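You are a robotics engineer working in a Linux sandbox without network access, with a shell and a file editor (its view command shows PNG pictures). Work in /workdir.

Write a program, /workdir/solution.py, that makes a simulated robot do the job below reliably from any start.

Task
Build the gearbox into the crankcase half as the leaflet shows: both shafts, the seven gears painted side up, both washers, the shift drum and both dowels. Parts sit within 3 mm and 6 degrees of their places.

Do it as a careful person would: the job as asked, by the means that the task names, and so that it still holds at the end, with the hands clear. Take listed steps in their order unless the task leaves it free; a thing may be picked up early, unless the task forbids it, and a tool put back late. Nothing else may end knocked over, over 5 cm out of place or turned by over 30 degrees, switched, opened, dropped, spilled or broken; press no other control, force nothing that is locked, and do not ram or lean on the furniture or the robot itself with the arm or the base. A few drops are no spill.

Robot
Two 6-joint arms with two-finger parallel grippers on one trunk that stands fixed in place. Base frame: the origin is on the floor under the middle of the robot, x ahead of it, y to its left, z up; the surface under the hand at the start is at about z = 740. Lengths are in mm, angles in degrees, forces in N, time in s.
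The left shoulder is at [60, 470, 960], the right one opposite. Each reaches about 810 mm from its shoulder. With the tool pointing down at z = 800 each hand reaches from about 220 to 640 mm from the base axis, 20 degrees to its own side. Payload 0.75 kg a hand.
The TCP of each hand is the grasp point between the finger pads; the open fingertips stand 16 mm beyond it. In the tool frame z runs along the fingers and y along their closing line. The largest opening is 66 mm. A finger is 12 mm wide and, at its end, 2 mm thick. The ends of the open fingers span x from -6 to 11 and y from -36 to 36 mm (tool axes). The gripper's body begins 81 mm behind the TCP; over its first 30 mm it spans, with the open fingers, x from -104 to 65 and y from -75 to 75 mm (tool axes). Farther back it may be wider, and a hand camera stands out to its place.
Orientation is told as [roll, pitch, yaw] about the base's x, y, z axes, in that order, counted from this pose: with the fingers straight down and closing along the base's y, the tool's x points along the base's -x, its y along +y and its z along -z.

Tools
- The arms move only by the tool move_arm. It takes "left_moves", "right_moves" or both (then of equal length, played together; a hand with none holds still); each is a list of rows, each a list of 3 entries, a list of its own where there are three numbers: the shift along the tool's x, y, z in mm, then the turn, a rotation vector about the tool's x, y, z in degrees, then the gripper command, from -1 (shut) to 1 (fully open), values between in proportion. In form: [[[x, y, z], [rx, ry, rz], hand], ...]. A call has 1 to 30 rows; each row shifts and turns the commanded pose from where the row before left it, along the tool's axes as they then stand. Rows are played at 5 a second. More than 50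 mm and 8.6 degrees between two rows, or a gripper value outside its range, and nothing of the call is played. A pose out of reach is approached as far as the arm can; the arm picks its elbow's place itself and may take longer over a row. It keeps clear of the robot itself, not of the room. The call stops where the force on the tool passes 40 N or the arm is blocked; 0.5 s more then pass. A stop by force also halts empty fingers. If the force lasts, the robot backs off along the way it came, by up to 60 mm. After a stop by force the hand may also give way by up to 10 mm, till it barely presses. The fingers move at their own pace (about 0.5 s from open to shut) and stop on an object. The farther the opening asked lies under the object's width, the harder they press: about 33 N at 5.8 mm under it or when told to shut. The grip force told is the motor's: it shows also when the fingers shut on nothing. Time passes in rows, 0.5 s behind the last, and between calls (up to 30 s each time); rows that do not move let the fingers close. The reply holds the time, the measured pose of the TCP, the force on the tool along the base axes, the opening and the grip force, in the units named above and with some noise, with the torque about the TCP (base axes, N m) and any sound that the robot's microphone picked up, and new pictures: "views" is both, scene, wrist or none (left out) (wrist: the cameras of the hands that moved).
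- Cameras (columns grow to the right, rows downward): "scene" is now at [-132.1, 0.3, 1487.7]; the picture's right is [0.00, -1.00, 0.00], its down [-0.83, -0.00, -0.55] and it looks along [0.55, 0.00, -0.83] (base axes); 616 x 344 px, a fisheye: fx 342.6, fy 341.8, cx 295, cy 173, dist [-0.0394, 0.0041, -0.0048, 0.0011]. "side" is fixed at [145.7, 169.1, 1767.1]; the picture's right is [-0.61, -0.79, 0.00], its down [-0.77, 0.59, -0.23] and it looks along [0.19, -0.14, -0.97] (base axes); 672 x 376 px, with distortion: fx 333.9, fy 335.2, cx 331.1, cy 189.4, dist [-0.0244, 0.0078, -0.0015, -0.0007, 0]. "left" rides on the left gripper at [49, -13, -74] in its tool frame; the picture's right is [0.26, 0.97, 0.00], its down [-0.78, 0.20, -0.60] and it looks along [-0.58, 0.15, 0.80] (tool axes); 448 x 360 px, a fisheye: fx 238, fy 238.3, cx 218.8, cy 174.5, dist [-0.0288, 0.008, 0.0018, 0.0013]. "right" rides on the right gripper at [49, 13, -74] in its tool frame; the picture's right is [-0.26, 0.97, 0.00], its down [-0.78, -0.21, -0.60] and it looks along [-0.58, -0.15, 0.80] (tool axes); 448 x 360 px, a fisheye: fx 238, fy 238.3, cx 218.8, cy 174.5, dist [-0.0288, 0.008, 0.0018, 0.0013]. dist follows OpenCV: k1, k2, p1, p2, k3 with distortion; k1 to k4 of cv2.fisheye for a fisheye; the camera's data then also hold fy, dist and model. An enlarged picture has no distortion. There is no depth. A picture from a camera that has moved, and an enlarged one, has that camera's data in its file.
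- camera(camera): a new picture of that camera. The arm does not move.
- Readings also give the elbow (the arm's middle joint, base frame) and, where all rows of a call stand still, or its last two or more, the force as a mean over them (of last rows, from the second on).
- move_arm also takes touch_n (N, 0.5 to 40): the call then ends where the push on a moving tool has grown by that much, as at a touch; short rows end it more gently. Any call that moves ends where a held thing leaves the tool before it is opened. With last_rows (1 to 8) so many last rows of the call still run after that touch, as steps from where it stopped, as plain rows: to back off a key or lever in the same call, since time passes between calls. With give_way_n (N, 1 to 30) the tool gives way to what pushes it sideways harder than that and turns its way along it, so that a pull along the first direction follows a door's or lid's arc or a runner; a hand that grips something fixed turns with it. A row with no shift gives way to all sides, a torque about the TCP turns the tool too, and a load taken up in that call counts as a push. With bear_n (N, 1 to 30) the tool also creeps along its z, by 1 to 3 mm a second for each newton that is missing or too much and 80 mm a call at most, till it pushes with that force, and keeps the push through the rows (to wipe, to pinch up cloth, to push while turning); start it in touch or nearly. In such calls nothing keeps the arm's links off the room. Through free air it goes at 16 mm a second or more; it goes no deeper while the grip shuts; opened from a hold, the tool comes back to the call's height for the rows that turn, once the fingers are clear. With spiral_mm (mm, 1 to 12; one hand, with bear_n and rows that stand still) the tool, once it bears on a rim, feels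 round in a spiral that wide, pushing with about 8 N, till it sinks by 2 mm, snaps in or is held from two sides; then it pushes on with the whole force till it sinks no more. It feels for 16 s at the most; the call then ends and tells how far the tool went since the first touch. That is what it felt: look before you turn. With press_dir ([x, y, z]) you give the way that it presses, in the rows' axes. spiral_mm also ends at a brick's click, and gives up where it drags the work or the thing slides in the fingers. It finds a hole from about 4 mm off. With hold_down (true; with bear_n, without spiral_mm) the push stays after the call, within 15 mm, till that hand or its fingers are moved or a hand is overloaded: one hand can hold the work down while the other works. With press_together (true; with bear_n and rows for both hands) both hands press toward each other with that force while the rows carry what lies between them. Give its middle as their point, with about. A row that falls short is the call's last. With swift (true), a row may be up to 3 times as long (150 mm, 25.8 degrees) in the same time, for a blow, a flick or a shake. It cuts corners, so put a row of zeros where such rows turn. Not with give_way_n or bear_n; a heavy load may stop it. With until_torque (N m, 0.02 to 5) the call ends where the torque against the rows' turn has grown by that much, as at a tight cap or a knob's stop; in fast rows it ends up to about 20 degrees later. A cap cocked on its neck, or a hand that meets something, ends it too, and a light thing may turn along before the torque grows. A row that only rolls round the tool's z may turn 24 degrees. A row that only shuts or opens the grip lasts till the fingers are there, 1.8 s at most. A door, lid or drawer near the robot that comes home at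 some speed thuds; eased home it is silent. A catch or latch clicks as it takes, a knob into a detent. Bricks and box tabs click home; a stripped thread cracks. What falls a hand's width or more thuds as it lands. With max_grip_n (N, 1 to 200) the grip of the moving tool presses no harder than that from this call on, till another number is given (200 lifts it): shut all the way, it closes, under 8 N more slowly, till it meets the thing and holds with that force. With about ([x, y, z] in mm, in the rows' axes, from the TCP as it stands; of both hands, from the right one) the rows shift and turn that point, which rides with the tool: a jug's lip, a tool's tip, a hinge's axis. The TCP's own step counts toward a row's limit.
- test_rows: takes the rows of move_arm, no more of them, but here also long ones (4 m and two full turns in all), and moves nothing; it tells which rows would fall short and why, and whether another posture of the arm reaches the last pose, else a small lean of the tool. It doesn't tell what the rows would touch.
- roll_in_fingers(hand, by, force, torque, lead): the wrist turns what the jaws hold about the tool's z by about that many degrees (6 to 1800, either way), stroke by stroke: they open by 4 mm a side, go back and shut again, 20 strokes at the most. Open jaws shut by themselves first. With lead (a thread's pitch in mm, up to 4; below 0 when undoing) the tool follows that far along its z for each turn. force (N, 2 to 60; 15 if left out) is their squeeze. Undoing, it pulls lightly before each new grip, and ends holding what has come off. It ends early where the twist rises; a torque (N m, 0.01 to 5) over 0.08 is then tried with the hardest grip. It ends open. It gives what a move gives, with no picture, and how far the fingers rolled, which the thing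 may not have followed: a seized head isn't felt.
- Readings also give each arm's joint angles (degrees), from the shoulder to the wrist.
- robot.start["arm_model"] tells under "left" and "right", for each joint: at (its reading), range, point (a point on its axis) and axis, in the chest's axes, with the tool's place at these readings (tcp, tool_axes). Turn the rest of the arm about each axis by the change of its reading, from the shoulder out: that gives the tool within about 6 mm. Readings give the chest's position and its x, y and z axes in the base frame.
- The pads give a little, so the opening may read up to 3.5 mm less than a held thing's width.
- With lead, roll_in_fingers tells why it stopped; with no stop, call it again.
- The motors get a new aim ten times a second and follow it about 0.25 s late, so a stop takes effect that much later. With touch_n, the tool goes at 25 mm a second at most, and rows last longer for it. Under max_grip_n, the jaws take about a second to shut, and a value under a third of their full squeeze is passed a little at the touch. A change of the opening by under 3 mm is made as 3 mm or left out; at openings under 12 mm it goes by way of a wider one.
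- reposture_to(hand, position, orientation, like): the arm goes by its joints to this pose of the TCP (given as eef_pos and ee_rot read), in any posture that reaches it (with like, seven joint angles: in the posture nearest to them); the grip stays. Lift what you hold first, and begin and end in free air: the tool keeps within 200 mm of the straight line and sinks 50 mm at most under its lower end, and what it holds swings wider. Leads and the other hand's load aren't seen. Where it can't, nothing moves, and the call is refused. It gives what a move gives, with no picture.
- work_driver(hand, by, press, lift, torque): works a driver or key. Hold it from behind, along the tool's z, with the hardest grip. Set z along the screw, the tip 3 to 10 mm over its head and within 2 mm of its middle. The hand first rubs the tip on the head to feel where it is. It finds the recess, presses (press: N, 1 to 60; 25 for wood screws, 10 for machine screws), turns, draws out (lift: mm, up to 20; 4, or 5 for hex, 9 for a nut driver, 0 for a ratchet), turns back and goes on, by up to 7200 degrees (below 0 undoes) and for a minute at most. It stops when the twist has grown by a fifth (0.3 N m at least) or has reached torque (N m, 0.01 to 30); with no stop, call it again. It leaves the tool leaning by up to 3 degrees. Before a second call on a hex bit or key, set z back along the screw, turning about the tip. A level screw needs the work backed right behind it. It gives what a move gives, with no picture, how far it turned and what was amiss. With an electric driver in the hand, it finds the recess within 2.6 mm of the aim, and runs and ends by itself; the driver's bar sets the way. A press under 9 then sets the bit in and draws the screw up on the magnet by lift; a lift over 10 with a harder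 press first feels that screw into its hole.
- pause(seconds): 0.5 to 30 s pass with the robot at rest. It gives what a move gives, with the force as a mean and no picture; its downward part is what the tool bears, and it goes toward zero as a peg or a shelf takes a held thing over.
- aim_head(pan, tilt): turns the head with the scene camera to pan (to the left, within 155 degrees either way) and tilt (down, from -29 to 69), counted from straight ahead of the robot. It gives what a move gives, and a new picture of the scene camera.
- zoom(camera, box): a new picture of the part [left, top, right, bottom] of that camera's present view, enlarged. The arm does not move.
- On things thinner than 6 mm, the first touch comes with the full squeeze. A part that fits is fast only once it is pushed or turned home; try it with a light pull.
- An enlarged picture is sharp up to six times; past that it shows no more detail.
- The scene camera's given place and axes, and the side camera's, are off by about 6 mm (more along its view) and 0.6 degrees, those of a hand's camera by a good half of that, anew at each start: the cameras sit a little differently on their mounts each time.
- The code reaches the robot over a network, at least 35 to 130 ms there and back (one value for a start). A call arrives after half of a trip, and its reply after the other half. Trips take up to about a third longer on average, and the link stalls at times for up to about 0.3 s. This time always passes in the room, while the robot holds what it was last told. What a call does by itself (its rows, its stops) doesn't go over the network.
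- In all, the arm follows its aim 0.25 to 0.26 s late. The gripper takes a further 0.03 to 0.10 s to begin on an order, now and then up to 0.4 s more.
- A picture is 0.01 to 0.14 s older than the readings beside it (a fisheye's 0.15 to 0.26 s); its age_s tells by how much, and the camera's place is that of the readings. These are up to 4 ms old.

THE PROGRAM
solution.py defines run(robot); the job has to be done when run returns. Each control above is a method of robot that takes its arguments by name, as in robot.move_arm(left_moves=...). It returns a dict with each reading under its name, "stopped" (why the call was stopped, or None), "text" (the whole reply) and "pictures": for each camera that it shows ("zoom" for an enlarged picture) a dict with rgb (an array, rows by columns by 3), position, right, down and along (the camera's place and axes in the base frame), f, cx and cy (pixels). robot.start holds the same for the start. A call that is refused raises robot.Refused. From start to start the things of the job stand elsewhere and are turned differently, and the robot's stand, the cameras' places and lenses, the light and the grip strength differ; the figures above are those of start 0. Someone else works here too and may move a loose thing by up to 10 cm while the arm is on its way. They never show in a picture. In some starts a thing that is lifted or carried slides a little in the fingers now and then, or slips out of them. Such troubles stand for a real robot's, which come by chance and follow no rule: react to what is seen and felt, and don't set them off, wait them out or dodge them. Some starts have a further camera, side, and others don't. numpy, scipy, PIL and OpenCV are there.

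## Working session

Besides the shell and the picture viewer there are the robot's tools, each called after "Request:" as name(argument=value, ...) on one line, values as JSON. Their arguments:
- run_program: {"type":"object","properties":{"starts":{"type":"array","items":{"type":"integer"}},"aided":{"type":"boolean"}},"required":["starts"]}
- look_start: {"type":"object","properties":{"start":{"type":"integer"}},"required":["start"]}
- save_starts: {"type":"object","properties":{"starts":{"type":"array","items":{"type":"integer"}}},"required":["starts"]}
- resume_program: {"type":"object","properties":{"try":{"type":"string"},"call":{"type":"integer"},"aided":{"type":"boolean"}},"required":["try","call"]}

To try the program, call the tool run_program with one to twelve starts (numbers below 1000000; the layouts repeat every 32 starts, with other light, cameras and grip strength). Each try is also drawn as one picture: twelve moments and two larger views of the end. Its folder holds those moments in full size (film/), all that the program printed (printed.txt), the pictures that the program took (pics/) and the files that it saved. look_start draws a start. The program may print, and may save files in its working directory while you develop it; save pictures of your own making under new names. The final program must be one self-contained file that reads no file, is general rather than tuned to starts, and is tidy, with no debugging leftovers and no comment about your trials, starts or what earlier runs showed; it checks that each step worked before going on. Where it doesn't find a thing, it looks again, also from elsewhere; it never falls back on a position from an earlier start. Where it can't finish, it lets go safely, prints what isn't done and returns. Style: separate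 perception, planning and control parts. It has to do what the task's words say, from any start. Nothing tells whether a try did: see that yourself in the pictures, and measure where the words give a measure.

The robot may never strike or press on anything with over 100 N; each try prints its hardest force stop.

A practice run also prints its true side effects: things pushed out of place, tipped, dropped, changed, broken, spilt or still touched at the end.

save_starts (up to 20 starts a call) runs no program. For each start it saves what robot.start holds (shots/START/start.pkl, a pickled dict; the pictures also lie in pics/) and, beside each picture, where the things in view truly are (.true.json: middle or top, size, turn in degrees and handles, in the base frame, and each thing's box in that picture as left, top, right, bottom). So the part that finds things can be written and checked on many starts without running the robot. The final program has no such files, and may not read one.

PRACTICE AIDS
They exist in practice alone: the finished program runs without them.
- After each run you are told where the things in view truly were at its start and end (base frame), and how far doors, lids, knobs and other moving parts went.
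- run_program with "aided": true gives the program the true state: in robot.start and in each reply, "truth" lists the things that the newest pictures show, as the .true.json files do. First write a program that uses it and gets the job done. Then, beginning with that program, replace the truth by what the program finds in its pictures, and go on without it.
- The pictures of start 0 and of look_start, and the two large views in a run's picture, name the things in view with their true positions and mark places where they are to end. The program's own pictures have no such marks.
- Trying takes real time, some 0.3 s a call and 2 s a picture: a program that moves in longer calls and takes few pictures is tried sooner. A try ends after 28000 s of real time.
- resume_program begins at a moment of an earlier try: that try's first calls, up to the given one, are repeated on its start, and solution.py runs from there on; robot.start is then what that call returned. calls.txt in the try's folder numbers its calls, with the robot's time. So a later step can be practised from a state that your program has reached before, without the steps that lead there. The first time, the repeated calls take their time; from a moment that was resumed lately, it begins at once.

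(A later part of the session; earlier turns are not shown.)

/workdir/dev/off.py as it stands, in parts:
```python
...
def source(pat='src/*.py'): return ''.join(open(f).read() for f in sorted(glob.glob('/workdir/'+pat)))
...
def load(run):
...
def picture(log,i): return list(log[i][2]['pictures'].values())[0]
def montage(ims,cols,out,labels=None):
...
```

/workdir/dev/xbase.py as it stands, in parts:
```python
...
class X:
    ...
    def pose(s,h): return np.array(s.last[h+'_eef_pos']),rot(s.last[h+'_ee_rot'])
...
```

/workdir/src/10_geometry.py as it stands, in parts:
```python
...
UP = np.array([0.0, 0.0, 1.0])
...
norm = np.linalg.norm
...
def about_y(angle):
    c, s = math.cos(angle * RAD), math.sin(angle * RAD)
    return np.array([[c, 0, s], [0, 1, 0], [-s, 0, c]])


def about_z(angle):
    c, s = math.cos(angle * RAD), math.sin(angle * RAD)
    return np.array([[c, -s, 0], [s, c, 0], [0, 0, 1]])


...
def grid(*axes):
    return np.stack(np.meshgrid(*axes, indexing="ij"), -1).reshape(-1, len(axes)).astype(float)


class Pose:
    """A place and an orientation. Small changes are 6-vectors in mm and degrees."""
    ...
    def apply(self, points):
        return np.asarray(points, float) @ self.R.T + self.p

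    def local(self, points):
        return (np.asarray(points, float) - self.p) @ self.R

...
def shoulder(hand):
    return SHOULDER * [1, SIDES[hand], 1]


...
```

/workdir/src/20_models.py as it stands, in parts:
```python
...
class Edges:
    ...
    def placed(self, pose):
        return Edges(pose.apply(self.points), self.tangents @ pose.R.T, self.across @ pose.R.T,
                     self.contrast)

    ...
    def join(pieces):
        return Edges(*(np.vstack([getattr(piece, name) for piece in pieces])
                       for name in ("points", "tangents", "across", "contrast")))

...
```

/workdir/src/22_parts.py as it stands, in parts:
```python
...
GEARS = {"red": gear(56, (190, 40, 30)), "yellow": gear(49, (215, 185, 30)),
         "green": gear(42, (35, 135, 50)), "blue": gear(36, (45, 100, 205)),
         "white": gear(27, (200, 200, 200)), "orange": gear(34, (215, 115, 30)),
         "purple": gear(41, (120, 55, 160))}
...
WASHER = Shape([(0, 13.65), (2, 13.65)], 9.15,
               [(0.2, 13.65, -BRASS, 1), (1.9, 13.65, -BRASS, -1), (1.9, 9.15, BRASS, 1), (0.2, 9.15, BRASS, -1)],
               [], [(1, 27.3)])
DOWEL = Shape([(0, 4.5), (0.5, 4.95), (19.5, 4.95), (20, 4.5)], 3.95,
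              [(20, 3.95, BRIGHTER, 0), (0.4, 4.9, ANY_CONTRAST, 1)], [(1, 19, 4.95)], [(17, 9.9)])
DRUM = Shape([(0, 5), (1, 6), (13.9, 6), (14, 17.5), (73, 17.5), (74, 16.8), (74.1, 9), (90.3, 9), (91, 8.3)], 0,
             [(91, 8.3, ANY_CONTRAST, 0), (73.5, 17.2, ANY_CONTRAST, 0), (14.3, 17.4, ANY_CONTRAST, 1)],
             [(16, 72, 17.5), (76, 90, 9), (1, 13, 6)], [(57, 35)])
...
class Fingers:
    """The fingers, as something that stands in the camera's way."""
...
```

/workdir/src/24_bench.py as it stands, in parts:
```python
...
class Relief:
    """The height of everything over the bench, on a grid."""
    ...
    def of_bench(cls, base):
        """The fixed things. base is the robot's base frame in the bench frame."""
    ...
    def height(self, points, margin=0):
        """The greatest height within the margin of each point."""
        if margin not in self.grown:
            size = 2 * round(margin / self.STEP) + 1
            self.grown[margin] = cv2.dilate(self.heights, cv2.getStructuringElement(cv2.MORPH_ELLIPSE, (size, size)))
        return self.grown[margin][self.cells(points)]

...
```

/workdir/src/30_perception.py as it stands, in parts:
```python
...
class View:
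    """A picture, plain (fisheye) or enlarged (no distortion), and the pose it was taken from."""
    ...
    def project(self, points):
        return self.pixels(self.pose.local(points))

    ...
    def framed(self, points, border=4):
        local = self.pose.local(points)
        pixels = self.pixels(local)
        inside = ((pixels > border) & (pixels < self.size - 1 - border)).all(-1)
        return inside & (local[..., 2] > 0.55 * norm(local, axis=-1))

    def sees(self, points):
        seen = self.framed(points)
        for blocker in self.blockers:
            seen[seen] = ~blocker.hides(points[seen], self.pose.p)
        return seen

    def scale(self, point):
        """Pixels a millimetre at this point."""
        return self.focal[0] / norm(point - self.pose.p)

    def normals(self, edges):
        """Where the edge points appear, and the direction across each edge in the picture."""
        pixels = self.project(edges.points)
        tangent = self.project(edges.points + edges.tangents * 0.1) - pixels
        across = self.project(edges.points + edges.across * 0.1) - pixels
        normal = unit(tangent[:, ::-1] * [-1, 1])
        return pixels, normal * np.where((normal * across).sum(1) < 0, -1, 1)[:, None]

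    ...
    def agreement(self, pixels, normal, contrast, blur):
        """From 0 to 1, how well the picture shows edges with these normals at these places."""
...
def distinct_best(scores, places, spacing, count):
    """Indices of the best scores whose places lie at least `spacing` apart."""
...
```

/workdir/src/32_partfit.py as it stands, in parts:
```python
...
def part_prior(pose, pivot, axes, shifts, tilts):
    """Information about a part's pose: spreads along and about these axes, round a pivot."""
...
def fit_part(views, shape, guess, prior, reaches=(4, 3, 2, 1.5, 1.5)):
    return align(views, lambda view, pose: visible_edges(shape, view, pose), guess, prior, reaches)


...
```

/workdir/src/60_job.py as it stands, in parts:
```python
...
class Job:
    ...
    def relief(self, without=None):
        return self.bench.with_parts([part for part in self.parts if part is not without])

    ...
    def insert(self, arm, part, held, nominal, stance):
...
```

View /workdir/view/a.png

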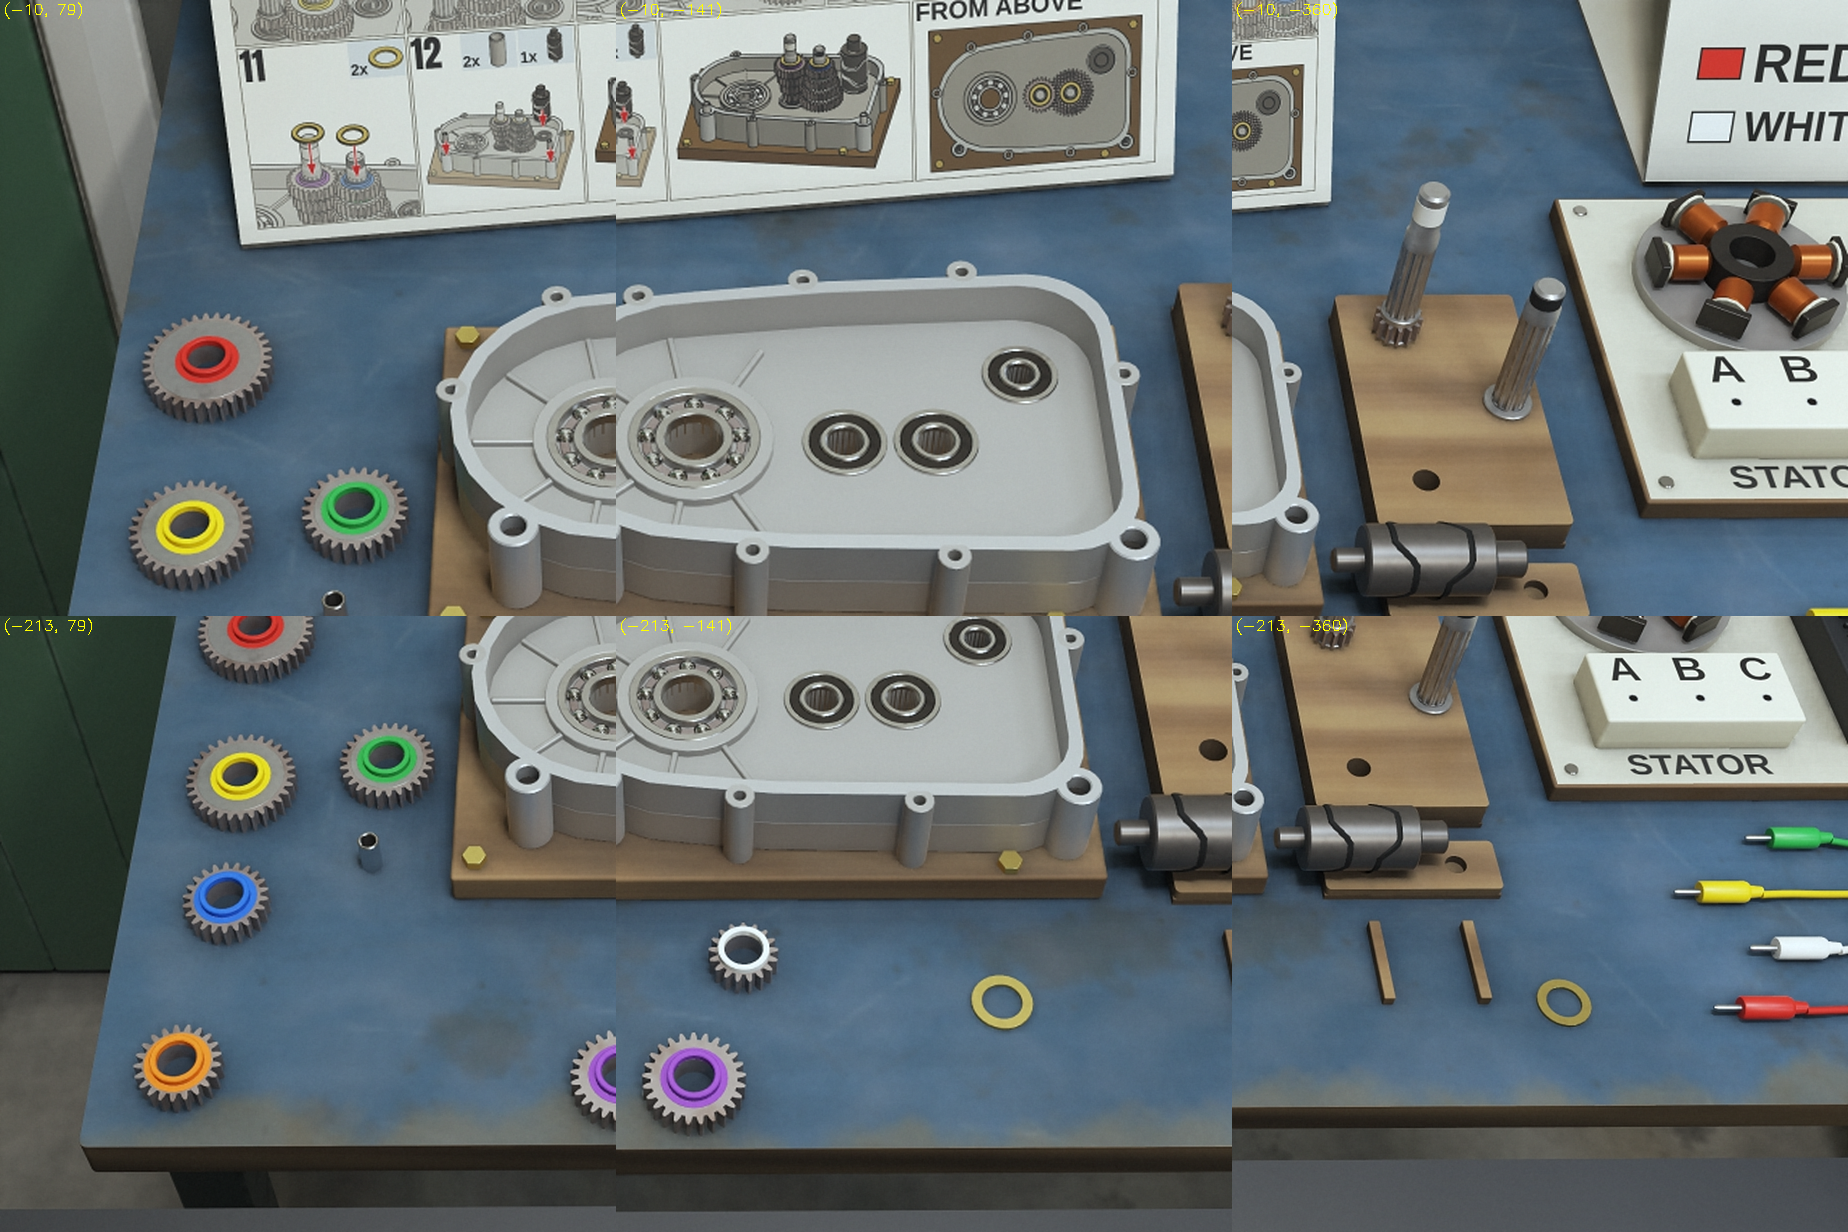

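View /workdir/view/b.png

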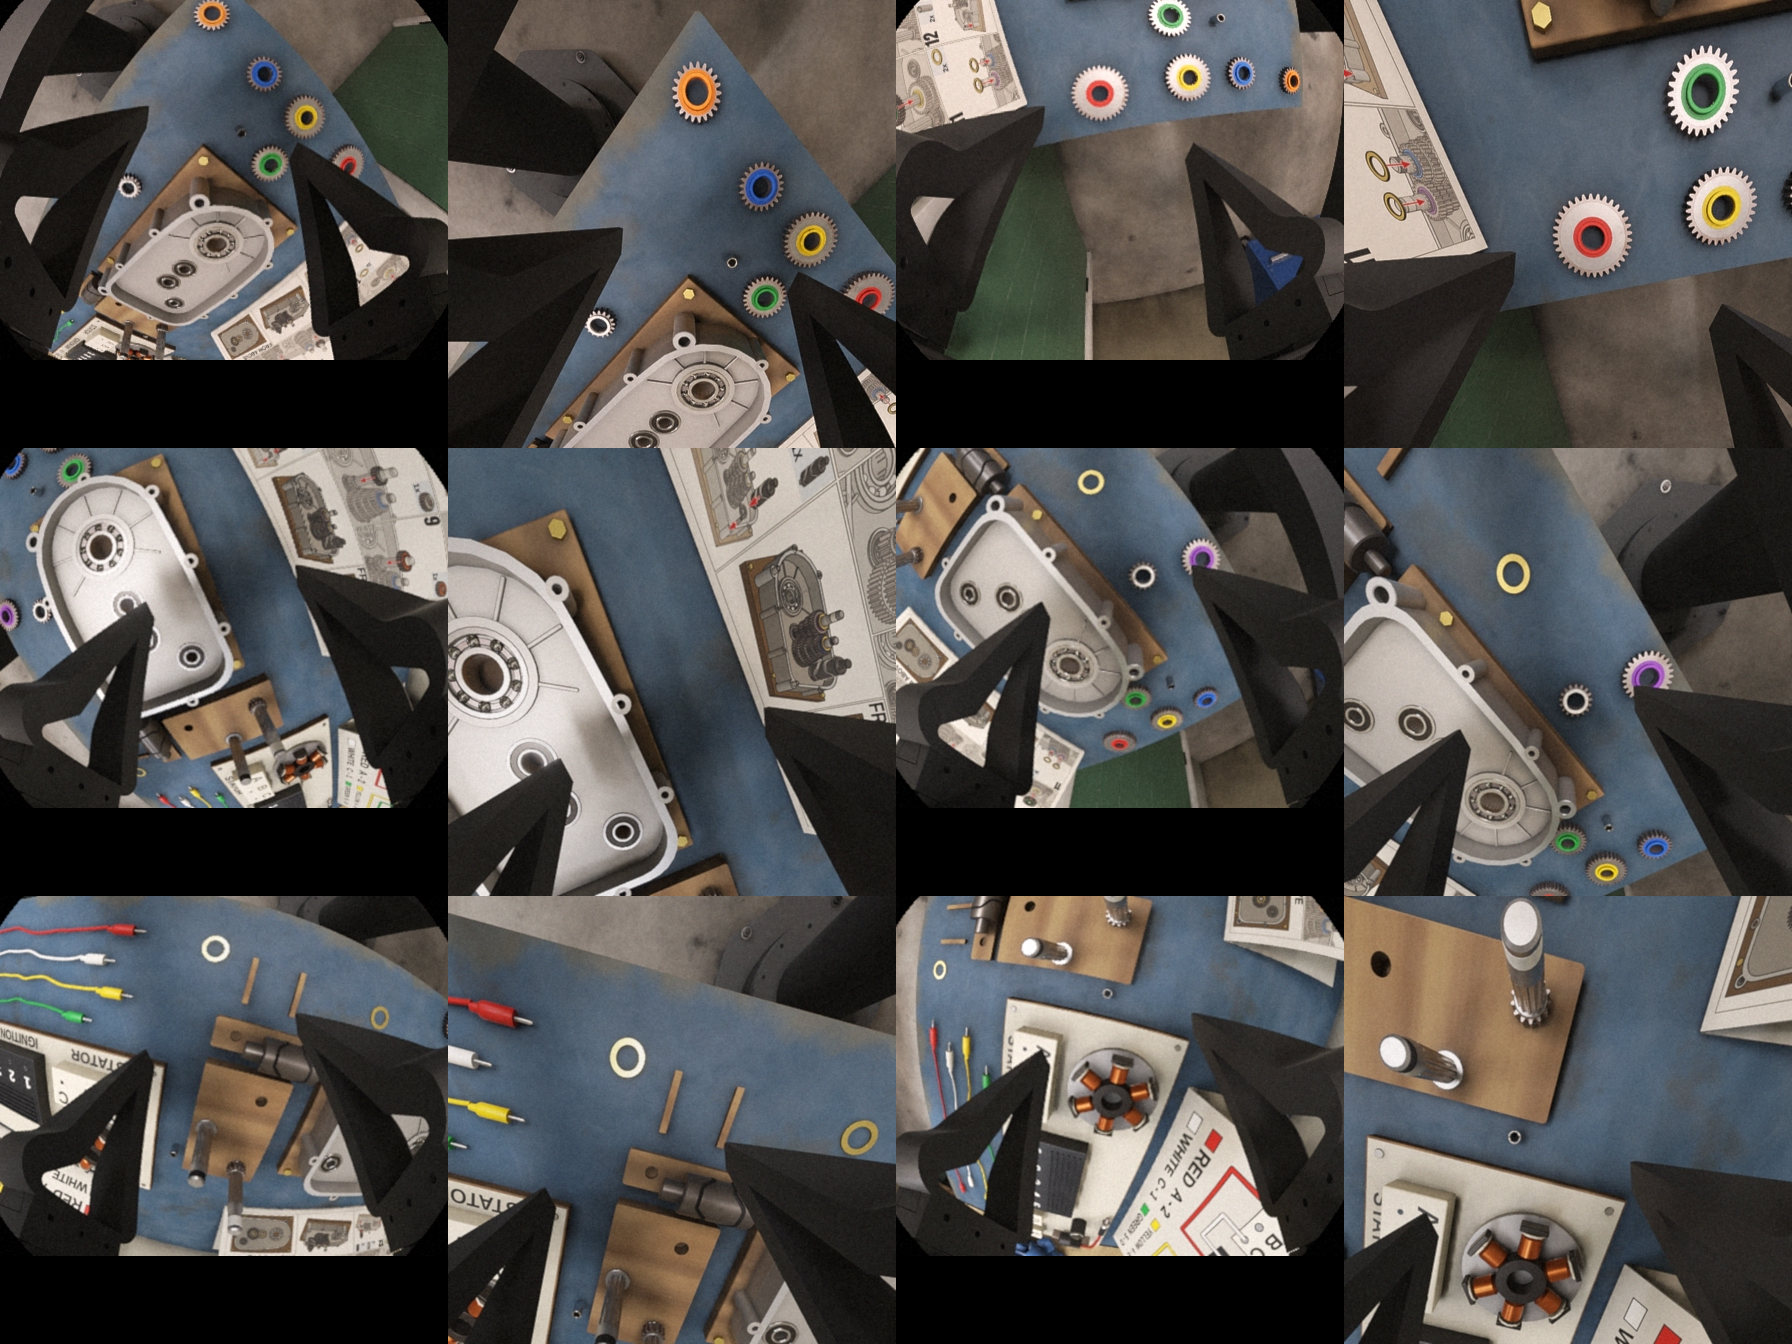

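```bash
cd /workdir; cat > dev/f2.py <<'E'
import sys; sys.path.insert(0,'/workdir/dev')
from off import *
for d in sorted(glob.glob('/workdir/runs/015_*')):
    log,notes=load(d)
    truth=[n for n in notes if n[1]=='truth'][0][2]
    T={t['name']:np.array(t['centre']) for t in truth}; O=T['main shaft']*[1,1,0]+[-85,188.8,0]
    print(d[-7:], ' | '.join(f"{t['name'][-6:]} {(np.array(t['centre'])-O).round().astype(int).tolist()} t{t['tilt']} y{t['yaw']:.0f}" for t in truth if t['name'] in ('thrust washer','case dowel','shift drum','gearbox leaflet')))
E
python3 dev/f2.py; cat > dev/f3.py <<'E'
import sys; sys.path.insert(0,'/workdir/dev')
from off import *
ims=[]
for d in sorted(glob.glob('/workdir/runs/015_*')):
    log,notes=load(d)
    for n in notes:
        if n[1]=='drum': ims.append(picture(log,n[0])['rgb'])
montage(ims[::2],4,'a.png')
ims=[]
for d in sorted(glob.glob('/workdir/runs/015_*'))[::2]:
    log,notes=load(d)
    i=[k for k,l in enumerate(log) if l[0]=='aim_head'][0]
    ims.append(picture(log,i)['rgb'])
montage(ims,2,'b.png')
E
python3 dev/f3.py
```

```text
start10 washer [-128, -143, 741] t0 y98 |  dowel [-170, -245, 750] t0 y105 | washer [-133, -234, 748] t0 y90 |  dowel [121, -59, 750] t0 y141 | t drum [-98, -296, 785] t0 y-67 | eaflet [275, -46, 873] t0 y-95
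start11 washer [-131, -162, 741] t0 y98 | washer [-151, -240, 746] t22 y86 |  dowel [130, 4, 750] t0 y178 | t drum [-113, 48, 785] t0 y124 | eaflet [279, 55, 873] t0 y-83 |  dowel [125, 42, 750] t0 y-2
start12 washer [-145, -164, 741] t0 y84 |  dowel [136, -273, 750] t0 y24 | washer [-81, -304, 741] t0 y100 |  dowel [-128, -119, 750] t0 y-153 | t drum [148, -106, 757] t90 y-97 | eaflet [284, 5, 873] t0 y-81
start13 washer [-168, -181, 745] t17 y82 |  dowel [-163, -99, 750] t0 y-108 | washer [-153, -258, 741] t0 y103 |  dowel [-97, -294, 750] t0 y20 | t drum [15, -290, 785] t0 y167 | eaflet [266, 21, 873] t0 y-81
start14 washer [-151, -162, 741] t0 y119 |  dowel [-143, -273, 750] t0 y17 | washer [-86, -305, 741] t0 y96 |  dowel [-118, 74, 750] t0 y80 | t drum [-13, -140, 786] t19 y-159 | eaflet [242, -57, 873] t0 y-83
start16 washer [-165, -185, 745] t18 y86 |  dowel [-182, -69, 750] t0 y148 | washer [-118, -278, 741] t0 y61 | t drum [-115, -91, 785] t0 y-115 | eaflet [235, -16, 873] t0 y-91 |  dowel [100, -135, 750] t0 y122
start17 washer [-122, -164, 741] t0 y92 | washer [-139, -283, 741] t0 y84 |  dowel [-181, 10, 750] t0 y60 | t drum [-186, -217, 785] t0 y-144 |  dowel [115, -100, 750] t0 y-143 | eaflet [254, 9, 873] t0 y-94
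_start2 washer [-155, -158, 741] t0 y84 |  dowel [-172, -120, 750] t0 y-128 | washer [-128, -230, 748] t30 y87 |  dowel [-136, -288, 750] t0 y175 | t drum [-194, -317, 785] t0 y-89 | eaflet [265, 3, 873] t0 y-85
start25 washer [-166, -183, 745] t18 y73 |  dowel [-112, -107, 750] t0 y14 | washer [-181, -237, 741] t0 y90 |  dowel [-149, -287, 750] t0 y-63 | t drum [-154, -3, 757] t90 y-69 | eaflet [237, -53, 873] t0 y-93
start26 washer [-127, -144, 741] t0 y99 |  dowel [-196, 91, 750] t0 y-3 | washer [-55, -294, 741] t0 y77 |  dowel [-136, -106, 750] t0 y148 | t drum [-189, -218, 785] t0 y67 | eaflet [273, -38, 873] t0 y-97
_start3 washer [-130, -187, 748] t0 y100 |  dowel [-194, -154, 750] t0 y27 | washer [-182, -233, 741] t0 y96 | t drum [-163, -21, 785] t0 y-6 |  dowel [120, 31, 750] t0 y73 | eaflet [287, 41, 873] t0 y-93
_start4 washer [-144, -76, 741] t0 y110 |  dowel [-67, 180, 750] t0 y20 | washer [-157, -276, 741] t0 y100 |  dowel [92, -272, 750] t0 y-97 | t drum [-69, -179, 767] t90 y0 | eaflet [274, 45, 873] t0 y-84
```

View /workdir/view/a.png

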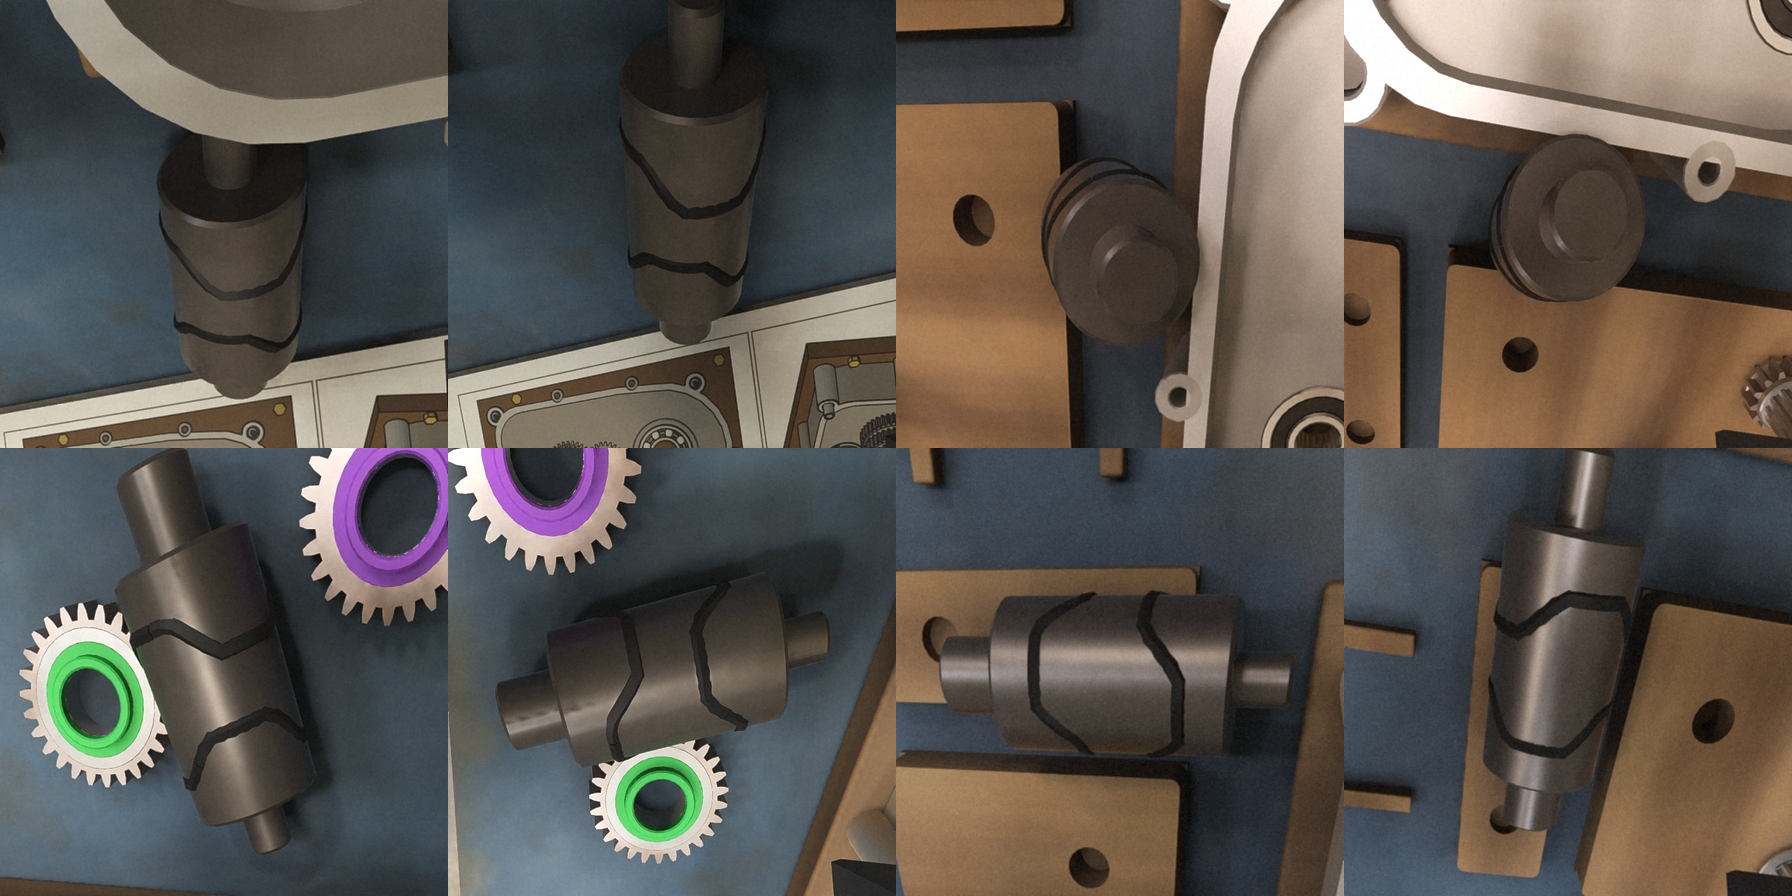

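View /workdir/view/b.png

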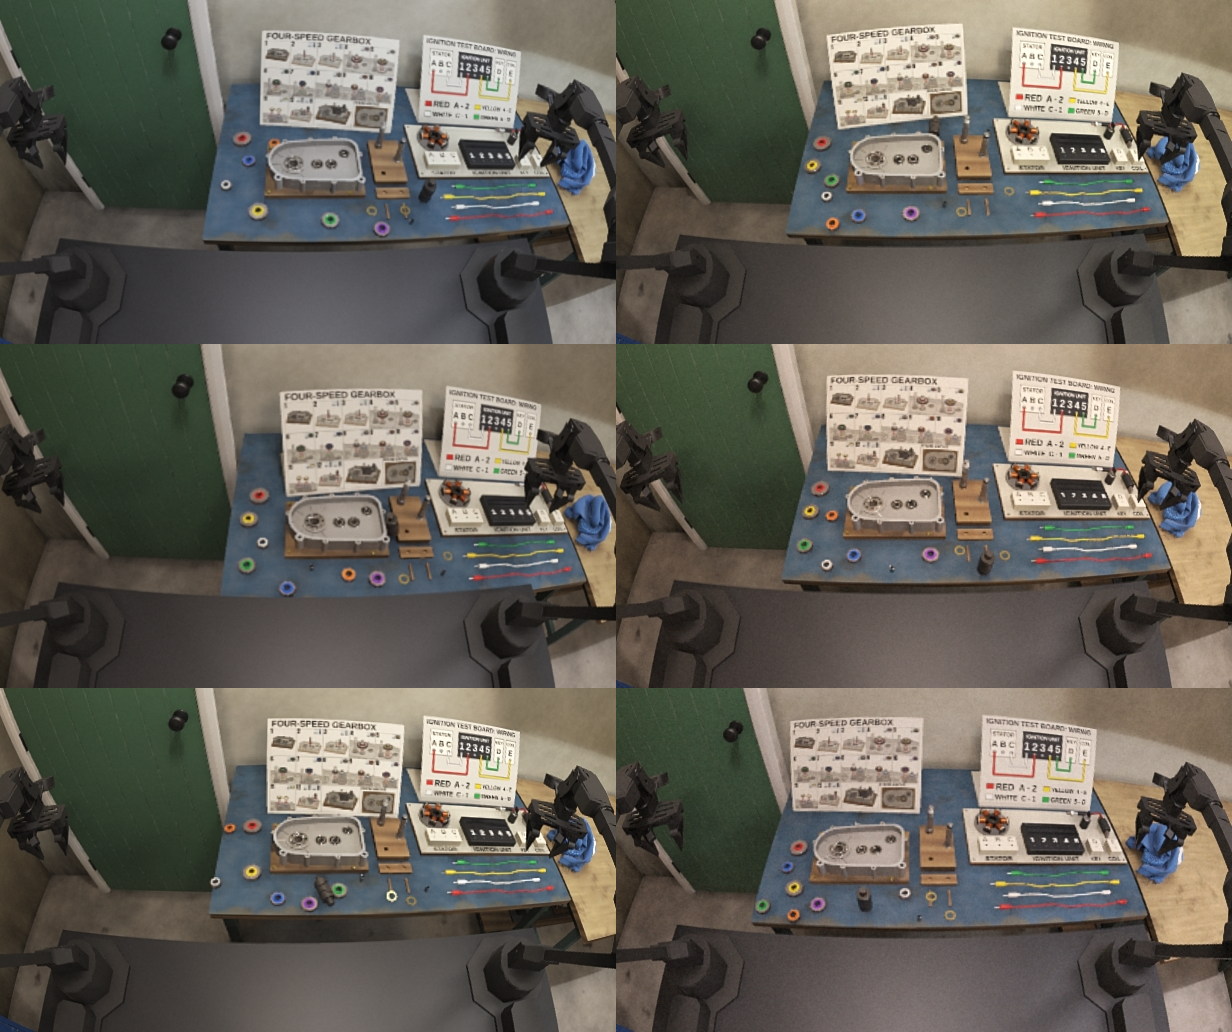

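```bash
cd /workdir; cat > src/34_finder.py <<'E'
def leanings(tilts, step):
    """Turns of a part whose axis leans by each of these angles, in directions all round."""
    return [about_z(way) @ about_y(tilt) for tilt in tilts for way in range(0, 360 if tilt % 180 else 1, step)]


def lowered(relief, shape, R, places):
    """Where a part with this turn comes to rest when its middle is lowered over these places."""
    hull = (shape.hull - shape.middle) @ R.T
    hull = hull[np.argsort(hull[:, 2])]
    underside = hull[np.unique(np.round(hull[:, :2] / 5), axis=0, return_index=True)[1]]
    heights = (relief.height(places[:, None] + underside, -2) - underside[:, 2]).max(1)
    return places * [1, 1, 0] + UP * heights[:, None] - R @ shape.middle


def sweep(view, relief, shape, R, places, spacing):
    """How well the view shows the part with this turn at each of these places, and its origins."""
    origins = lowered(relief, shape, R, places)
    middle = Pose(np.median(origins, 0), R)
    edges = shape.edges(middle.local(view.pose.p)).placed(Pose(R=R))
    edges = edges[::max(1, len(edges) // 45)]
    normal = view.normals(edges.placed(Pose(middle.p)))[1]
    blur = max(1, round(view.scale(middle.p) * spacing * 0.5))
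    scores = view.agreement(view.project(origins[:, None] + edges.points), normal, edges.contrast, blur)
    return scores.mean(1), origins


def candidates(view, relief, shape, turns, places, spacing, count):
    """The poses in which the view most likely shows the part, resting over one of these places."""
    tops = places * [1, 1, 0] + UP * (relief.height(places, -2) + min(shape.length, 2 * shape.radius))[:, None]
    places = places[view.sees(tops)]
    cell_of = np.unique(np.floor(places / 45), axis=0, return_inverse=True)[1]
    scores, poses = [], []
    for cell in np.unique(cell_of):
        for R in turns:
            score, origins = sweep(view, relief, shape, R, places[cell_of == cell], spacing)
            for k in distinct_best(score, origins, 6, 2):
                scores.append(score[k])
                poses.append(Pose(origins[k], R))
    if not poses:
        return []
    ends = np.array([[*pose.p, *pose.apply(UP * max(shape.length, 20))] for pose in poses])
    return [(scores[k], poses[k]) for k in distinct_best(scores, ends, 7, count)]
E
python3 - <<'E'
import re
s=open('/workdir/src/24_bench.py').read()
s=s.replace('''        """The greatest height within the margin of each point."""
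        if margin not in self.grown:
            size = 2 * round(margin / self.STEP) + 1
            self.grown[margin] = cv2.dilate(self.heights, cv2.getStructuringElement(cv2.MORPH_ELLIPSE, (size, size)))
''','''        """The greatest height within the margin of each point; the least if the margin is below 0."""
        if margin not in self.grown:
            disc = cv2.getStructuringElement(cv2.MORPH_ELLIPSE, (2 * round(abs(margin) / self.STEP) + 1,) * 2)
            self.grown[margin] = (cv2.dilate if margin > 0 else cv2.erode)(self.heights, disc)
''')
open('/workdir/src/24_bench.py','w').write(s)
E
cat > dev/fd.py <<'E'
"""finder data"""
import sys; sys.path.insert(0,'/workdir/dev')
from off import *
import time
exec(source())
def trace(*a): pass
def data(d):
    log,notes=load(d)
    sc=[n for n in notes if n[1]=='scene'][0]
    cam=Pose(sc[2],sc[3]); base=Pose(sc[4],sc[5])@Pose(-shoulder('left'))
    bench=Relief.of_bench(base)
    truth=[n for n in notes if n[1]=='truth'][0][2]
    T={t['name']:np.array(t['centre']) for t in truth}; O=T['main shaft']*[1,1,0]+[-85,188.8,0]
    for t in truth: t['b']=np.array(t['centre'])-O
    i=[k for k,l in enumerate(log) if l[0]=='aim_head'][0]
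    scene=View(picture(log,i),cam,[bench])
    tiles=[View(picture(log,n[0]),cam,[bench]) for n in notes if n[1]=='tile']
    hands=[View(picture(log,n[0]),Pose(n[3],n[4]),[Fingers(Pose(n[5],n[6]),n[7]),bench]) for n in notes if n[1]=='view']
    drums=[View(picture(log,n[0]),Pose(n[3],n[4]),[Fingers(Pose(n[5],n[6]),n[7]),bench]) for n in notes if n[1]=='drum']
    return dict(bench=bench,truth=truth,scene=scene,tiles=tiles,hands=hands,drums=drums,base=base)
RUNS=sorted(glob.glob('/workdir/runs/015_*'),key=lambda d:int(d.split('start')[1]))
NAMES={**{c+' marked gear':GEARS[c] for c in GEARS},'thrust washer':WASHER,'case dowel':DOWEL,'shift drum':DRUM}
E
cat > dev/f4.py <<'E'
exec(open('/workdir/dev/fd.py').read())
for d in RUNS[:2]:
    D=data(d); print(d)
    for name,shape in NAMES.items():
        t0=time.time(); sp=1.0 if shape is DOWEL else 2.0
        places=grid(np.arange(-213,195,sp),np.arange(-360,298,sp),[0]); places=places[D['bench'].height(places,-2)<765]
        out=[]
        for v in D['tiles']:
            for s,p in candidates(v,D['bench'],shape,[np.eye(3)],places,sp,3):
                f=fit_part([v],shape,p,part_prior(p,p.apply(shape.middle),np.eye(3),(3,3,0.5),(0.3,0.3,5)))
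                e=min(norm(t['b']-f.pose.apply(shape.middle)) for t in D['truth'] if t['name']==name)
                out.append((f.share,s,e,f.expected))
        out.sort(reverse=True)
        print(f'{name:20s} {time.time()-t0:.1f}s', ' '.join(f"{'*' if e<4 else ''}{a:.2f}/{s:.2f}({n})" for a,s,e,n in out[:8]))
E
python3 dev/f4.py
```

```text
/workdir/runs/015_start2
red marked gear      3.1s 0.89/0.30(82) 0.87/0.43(84) *0.85/0.46(84) 0.85/0.46(84) 0.40/0.23(84) 0.34/0.30(62) 0.34/0.29(84) 0.21/0.12(84)
yellow marked gear   2.8s *0.89/0.52(82) 0.87/0.46(84) 0.85/0.49(84) 0.79/0.24(84) 0.40/0.29(84) 0.34/0.39(84) 0.31/0.39(62) 0.26/0.14(84)
green marked gear    2.7s 0.89/0.18(82) *0.82/0.47(84) 0.40/0.27(84) 0.26/0.13(84) 0.26/0.12(84) 0.26/0.11(84) 0.26/0.14(69) 0.25/0.13(84)
blue marked gear     2.5s *0.83/0.52(84) *0.80/0.45(84) 0.80/0.32(84) 0.40/0.27(84) 0.25/0.11(84) 0.22/0.11(84) 0.19/0.11(82) 0.16/0.09(84)
white marked gear    2.4s *0.89/0.74(80) 0.74/0.23(78) 0.55/0.24(80) 0.53/0.31(80) 0.53/0.22(80) 0.48/0.19(80) 0.39/0.23(80) 0.23/0.30(80)
orange marked gear   2.5s 0.89/0.45(82) *0.87/0.50(84) *0.85/0.53(84) 0.84/0.38(84) 0.40/0.28(84) 0.34/0.37(84) 0.33/0.38(62) 0.21/0.16(84)
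purple marked gear   2.6s *0.83/0.53(84) 0.78/0.27(84) 0.77/0.22(84) 0.40/0.32(84) 0.26/0.13(84) 0.26/0.11(84) 0.25/0.09(84) 0.23/0.13(84)
thrust washer        1.9s *0.87/0.30(85) *0.83/0.29(70) 0.43/0.13(86) 0.34/0.39(85) 0.34/0.36(86) 0.32/0.33(86) *0.30/0.15(86) 0.25/0.16(79)
case dowel           4.8s *0.56/0.23(67) 0.43/0.27(67) 0.40/0.24(67) 0.37/0.23(67) 0.36/0.17(68) 0.34/0.25(68) 0.33/0.24(68) 0.32/0.21(67)
shift drum           2.6s *0.58/0.20(182) 0.37/0.22(181) 0.26/0.20(181) 0.25/0.20(181) 0.24/0.22(153) 0.24/0.20(181) 0.24/0.20(182) 0.23/0.24(180)
/workdir/runs/015_start3
red marked gear      3.0s 0.88/0.50(84) 0.88/0.37(84) *0.86/0.48(84) *0.85/0.53(84) 0.40/0.21(85) 0.35/0.13(58) 0.35/0.26(84) 0.33/0.26(84)
yellow marked gear   2.5s *0.88/0.61(84) 0.86/0.51(84) 0.84/0.27(84) 0.82/0.24(84) 0.40/0.27(85) 0.35/0.35(84) 0.33/0.33(84) 0.22/0.14(84)
green marked gear    2.6s 0.88/0.21(84) *0.78/0.43(84) 0.40/0.25(85) 0.26/0.18(84) 0.25/0.11(84) 0.24/0.13(84) 0.24/0.12(84) 0.22/0.12(84)
blue marked gear     2.4s *0.85/0.58(83) 0.83/0.31(85) *0.82/0.51(83) 0.80/0.21(58) 0.40/0.25(85) 0.26/0.10(84) 0.21/0.12(84) 0.17/0.12(84)
white marked gear    2.0s *0.88/0.60(81) 0.64/0.26(80) 0.63/0.29(81) 0.52/0.20(80) 0.39/0.23(80) 0.36/0.28(80) 0.33/0.22(80) 0.23/0.25(80)
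orange marked gear   2.4s 0.88/0.54(84) *0.87/0.57(84) 0.86/0.39(84) 0.84/0.43(84) 0.40/0.26(85) 0.35/0.33(84) 0.33/0.33(84) 0.30/0.11(58)
purple marked gear   2.4s *0.82/0.50(85) 0.82/0.26(84) *0.80/0.34(58) 0.77/0.21(84) 0.40/0.29(85) 0.26/0.16(84) 0.23/0.11(84) 0.21/0.14(84)
thrust washer        2.0s *0.89/0.29(86) 0.88/0.12(78) *0.88/0.19(86) 0.36/0.35(86) 0.35/0.16(87) 0.34/0.47(85) 0.34/0.14(87) 0.15/0.09(85)
case dowel           6.4s 0.37/0.24(67) 0.32/0.25(67) 0.32/0.21(67) 0.31/0.22(67) 0.31/0.21(67) 0.31/0.21(28) 0.30/0.23(68) 0.29/0.24(67)
shift drum           2.2s *0.56/0.27(182) 0.43/0.23(113) 0.36/0.26(182) 0.36/0.21(180) 0.35/0.25(181) 0.33/0.23(181) 0.32/0.22(180) 0.30/0.22(181)
```

```bash
cd /workdir; cat > dev/f5.py <<'E'
exec(open('/workdir/dev/fd.py').read())
name=sys.argv[1]; half=float(sys.argv[2]); src=sys.argv[3]; ims=[]; labs=[]
for d in RUNS:
    D=data(d)
    for t in D['truth']:
        if t['name']!=name: continue
        vs=[v for v in (D['tiles'] if src=='t' else D['hands'][1::2]) if v.sees(t['b'][None]+UP*5)[0] and v.framed(t['b'][None],25)[0]]
        for v in vs[:1]:
            c=v.project(t['b']); r=half*v.scale(t['b']); S=200
            M=np.array([[S/2/r,0,S/2-c[0]*S/2/r],[0,S/2/r,S/2-c[1]*S/2/r]])
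            ims.append(np.clip(cv2.warpAffine(v.rgb,M,(S,S),flags=cv2.INTER_CUBIC),0,255).astype(np.uint8)); labs.append(d.split('start')[1])
montage(ims,8,sys.argv[4],labs)
E
python3 dev/f5.py "case dowel" 20 t a.png; python3 dev/f5.py "case dowel" 20 h b.png; python3 dev/f5.py "shift drum" 60 t c.png; python3 - <<'E'
import cv2,numpy as np
cv2.imwrite('/workdir/view/a.png',np.vstack([cv2.imread('/workdir/view/'+n+'.png') for n in 'abc']))
E
```

```text
(no output)
```

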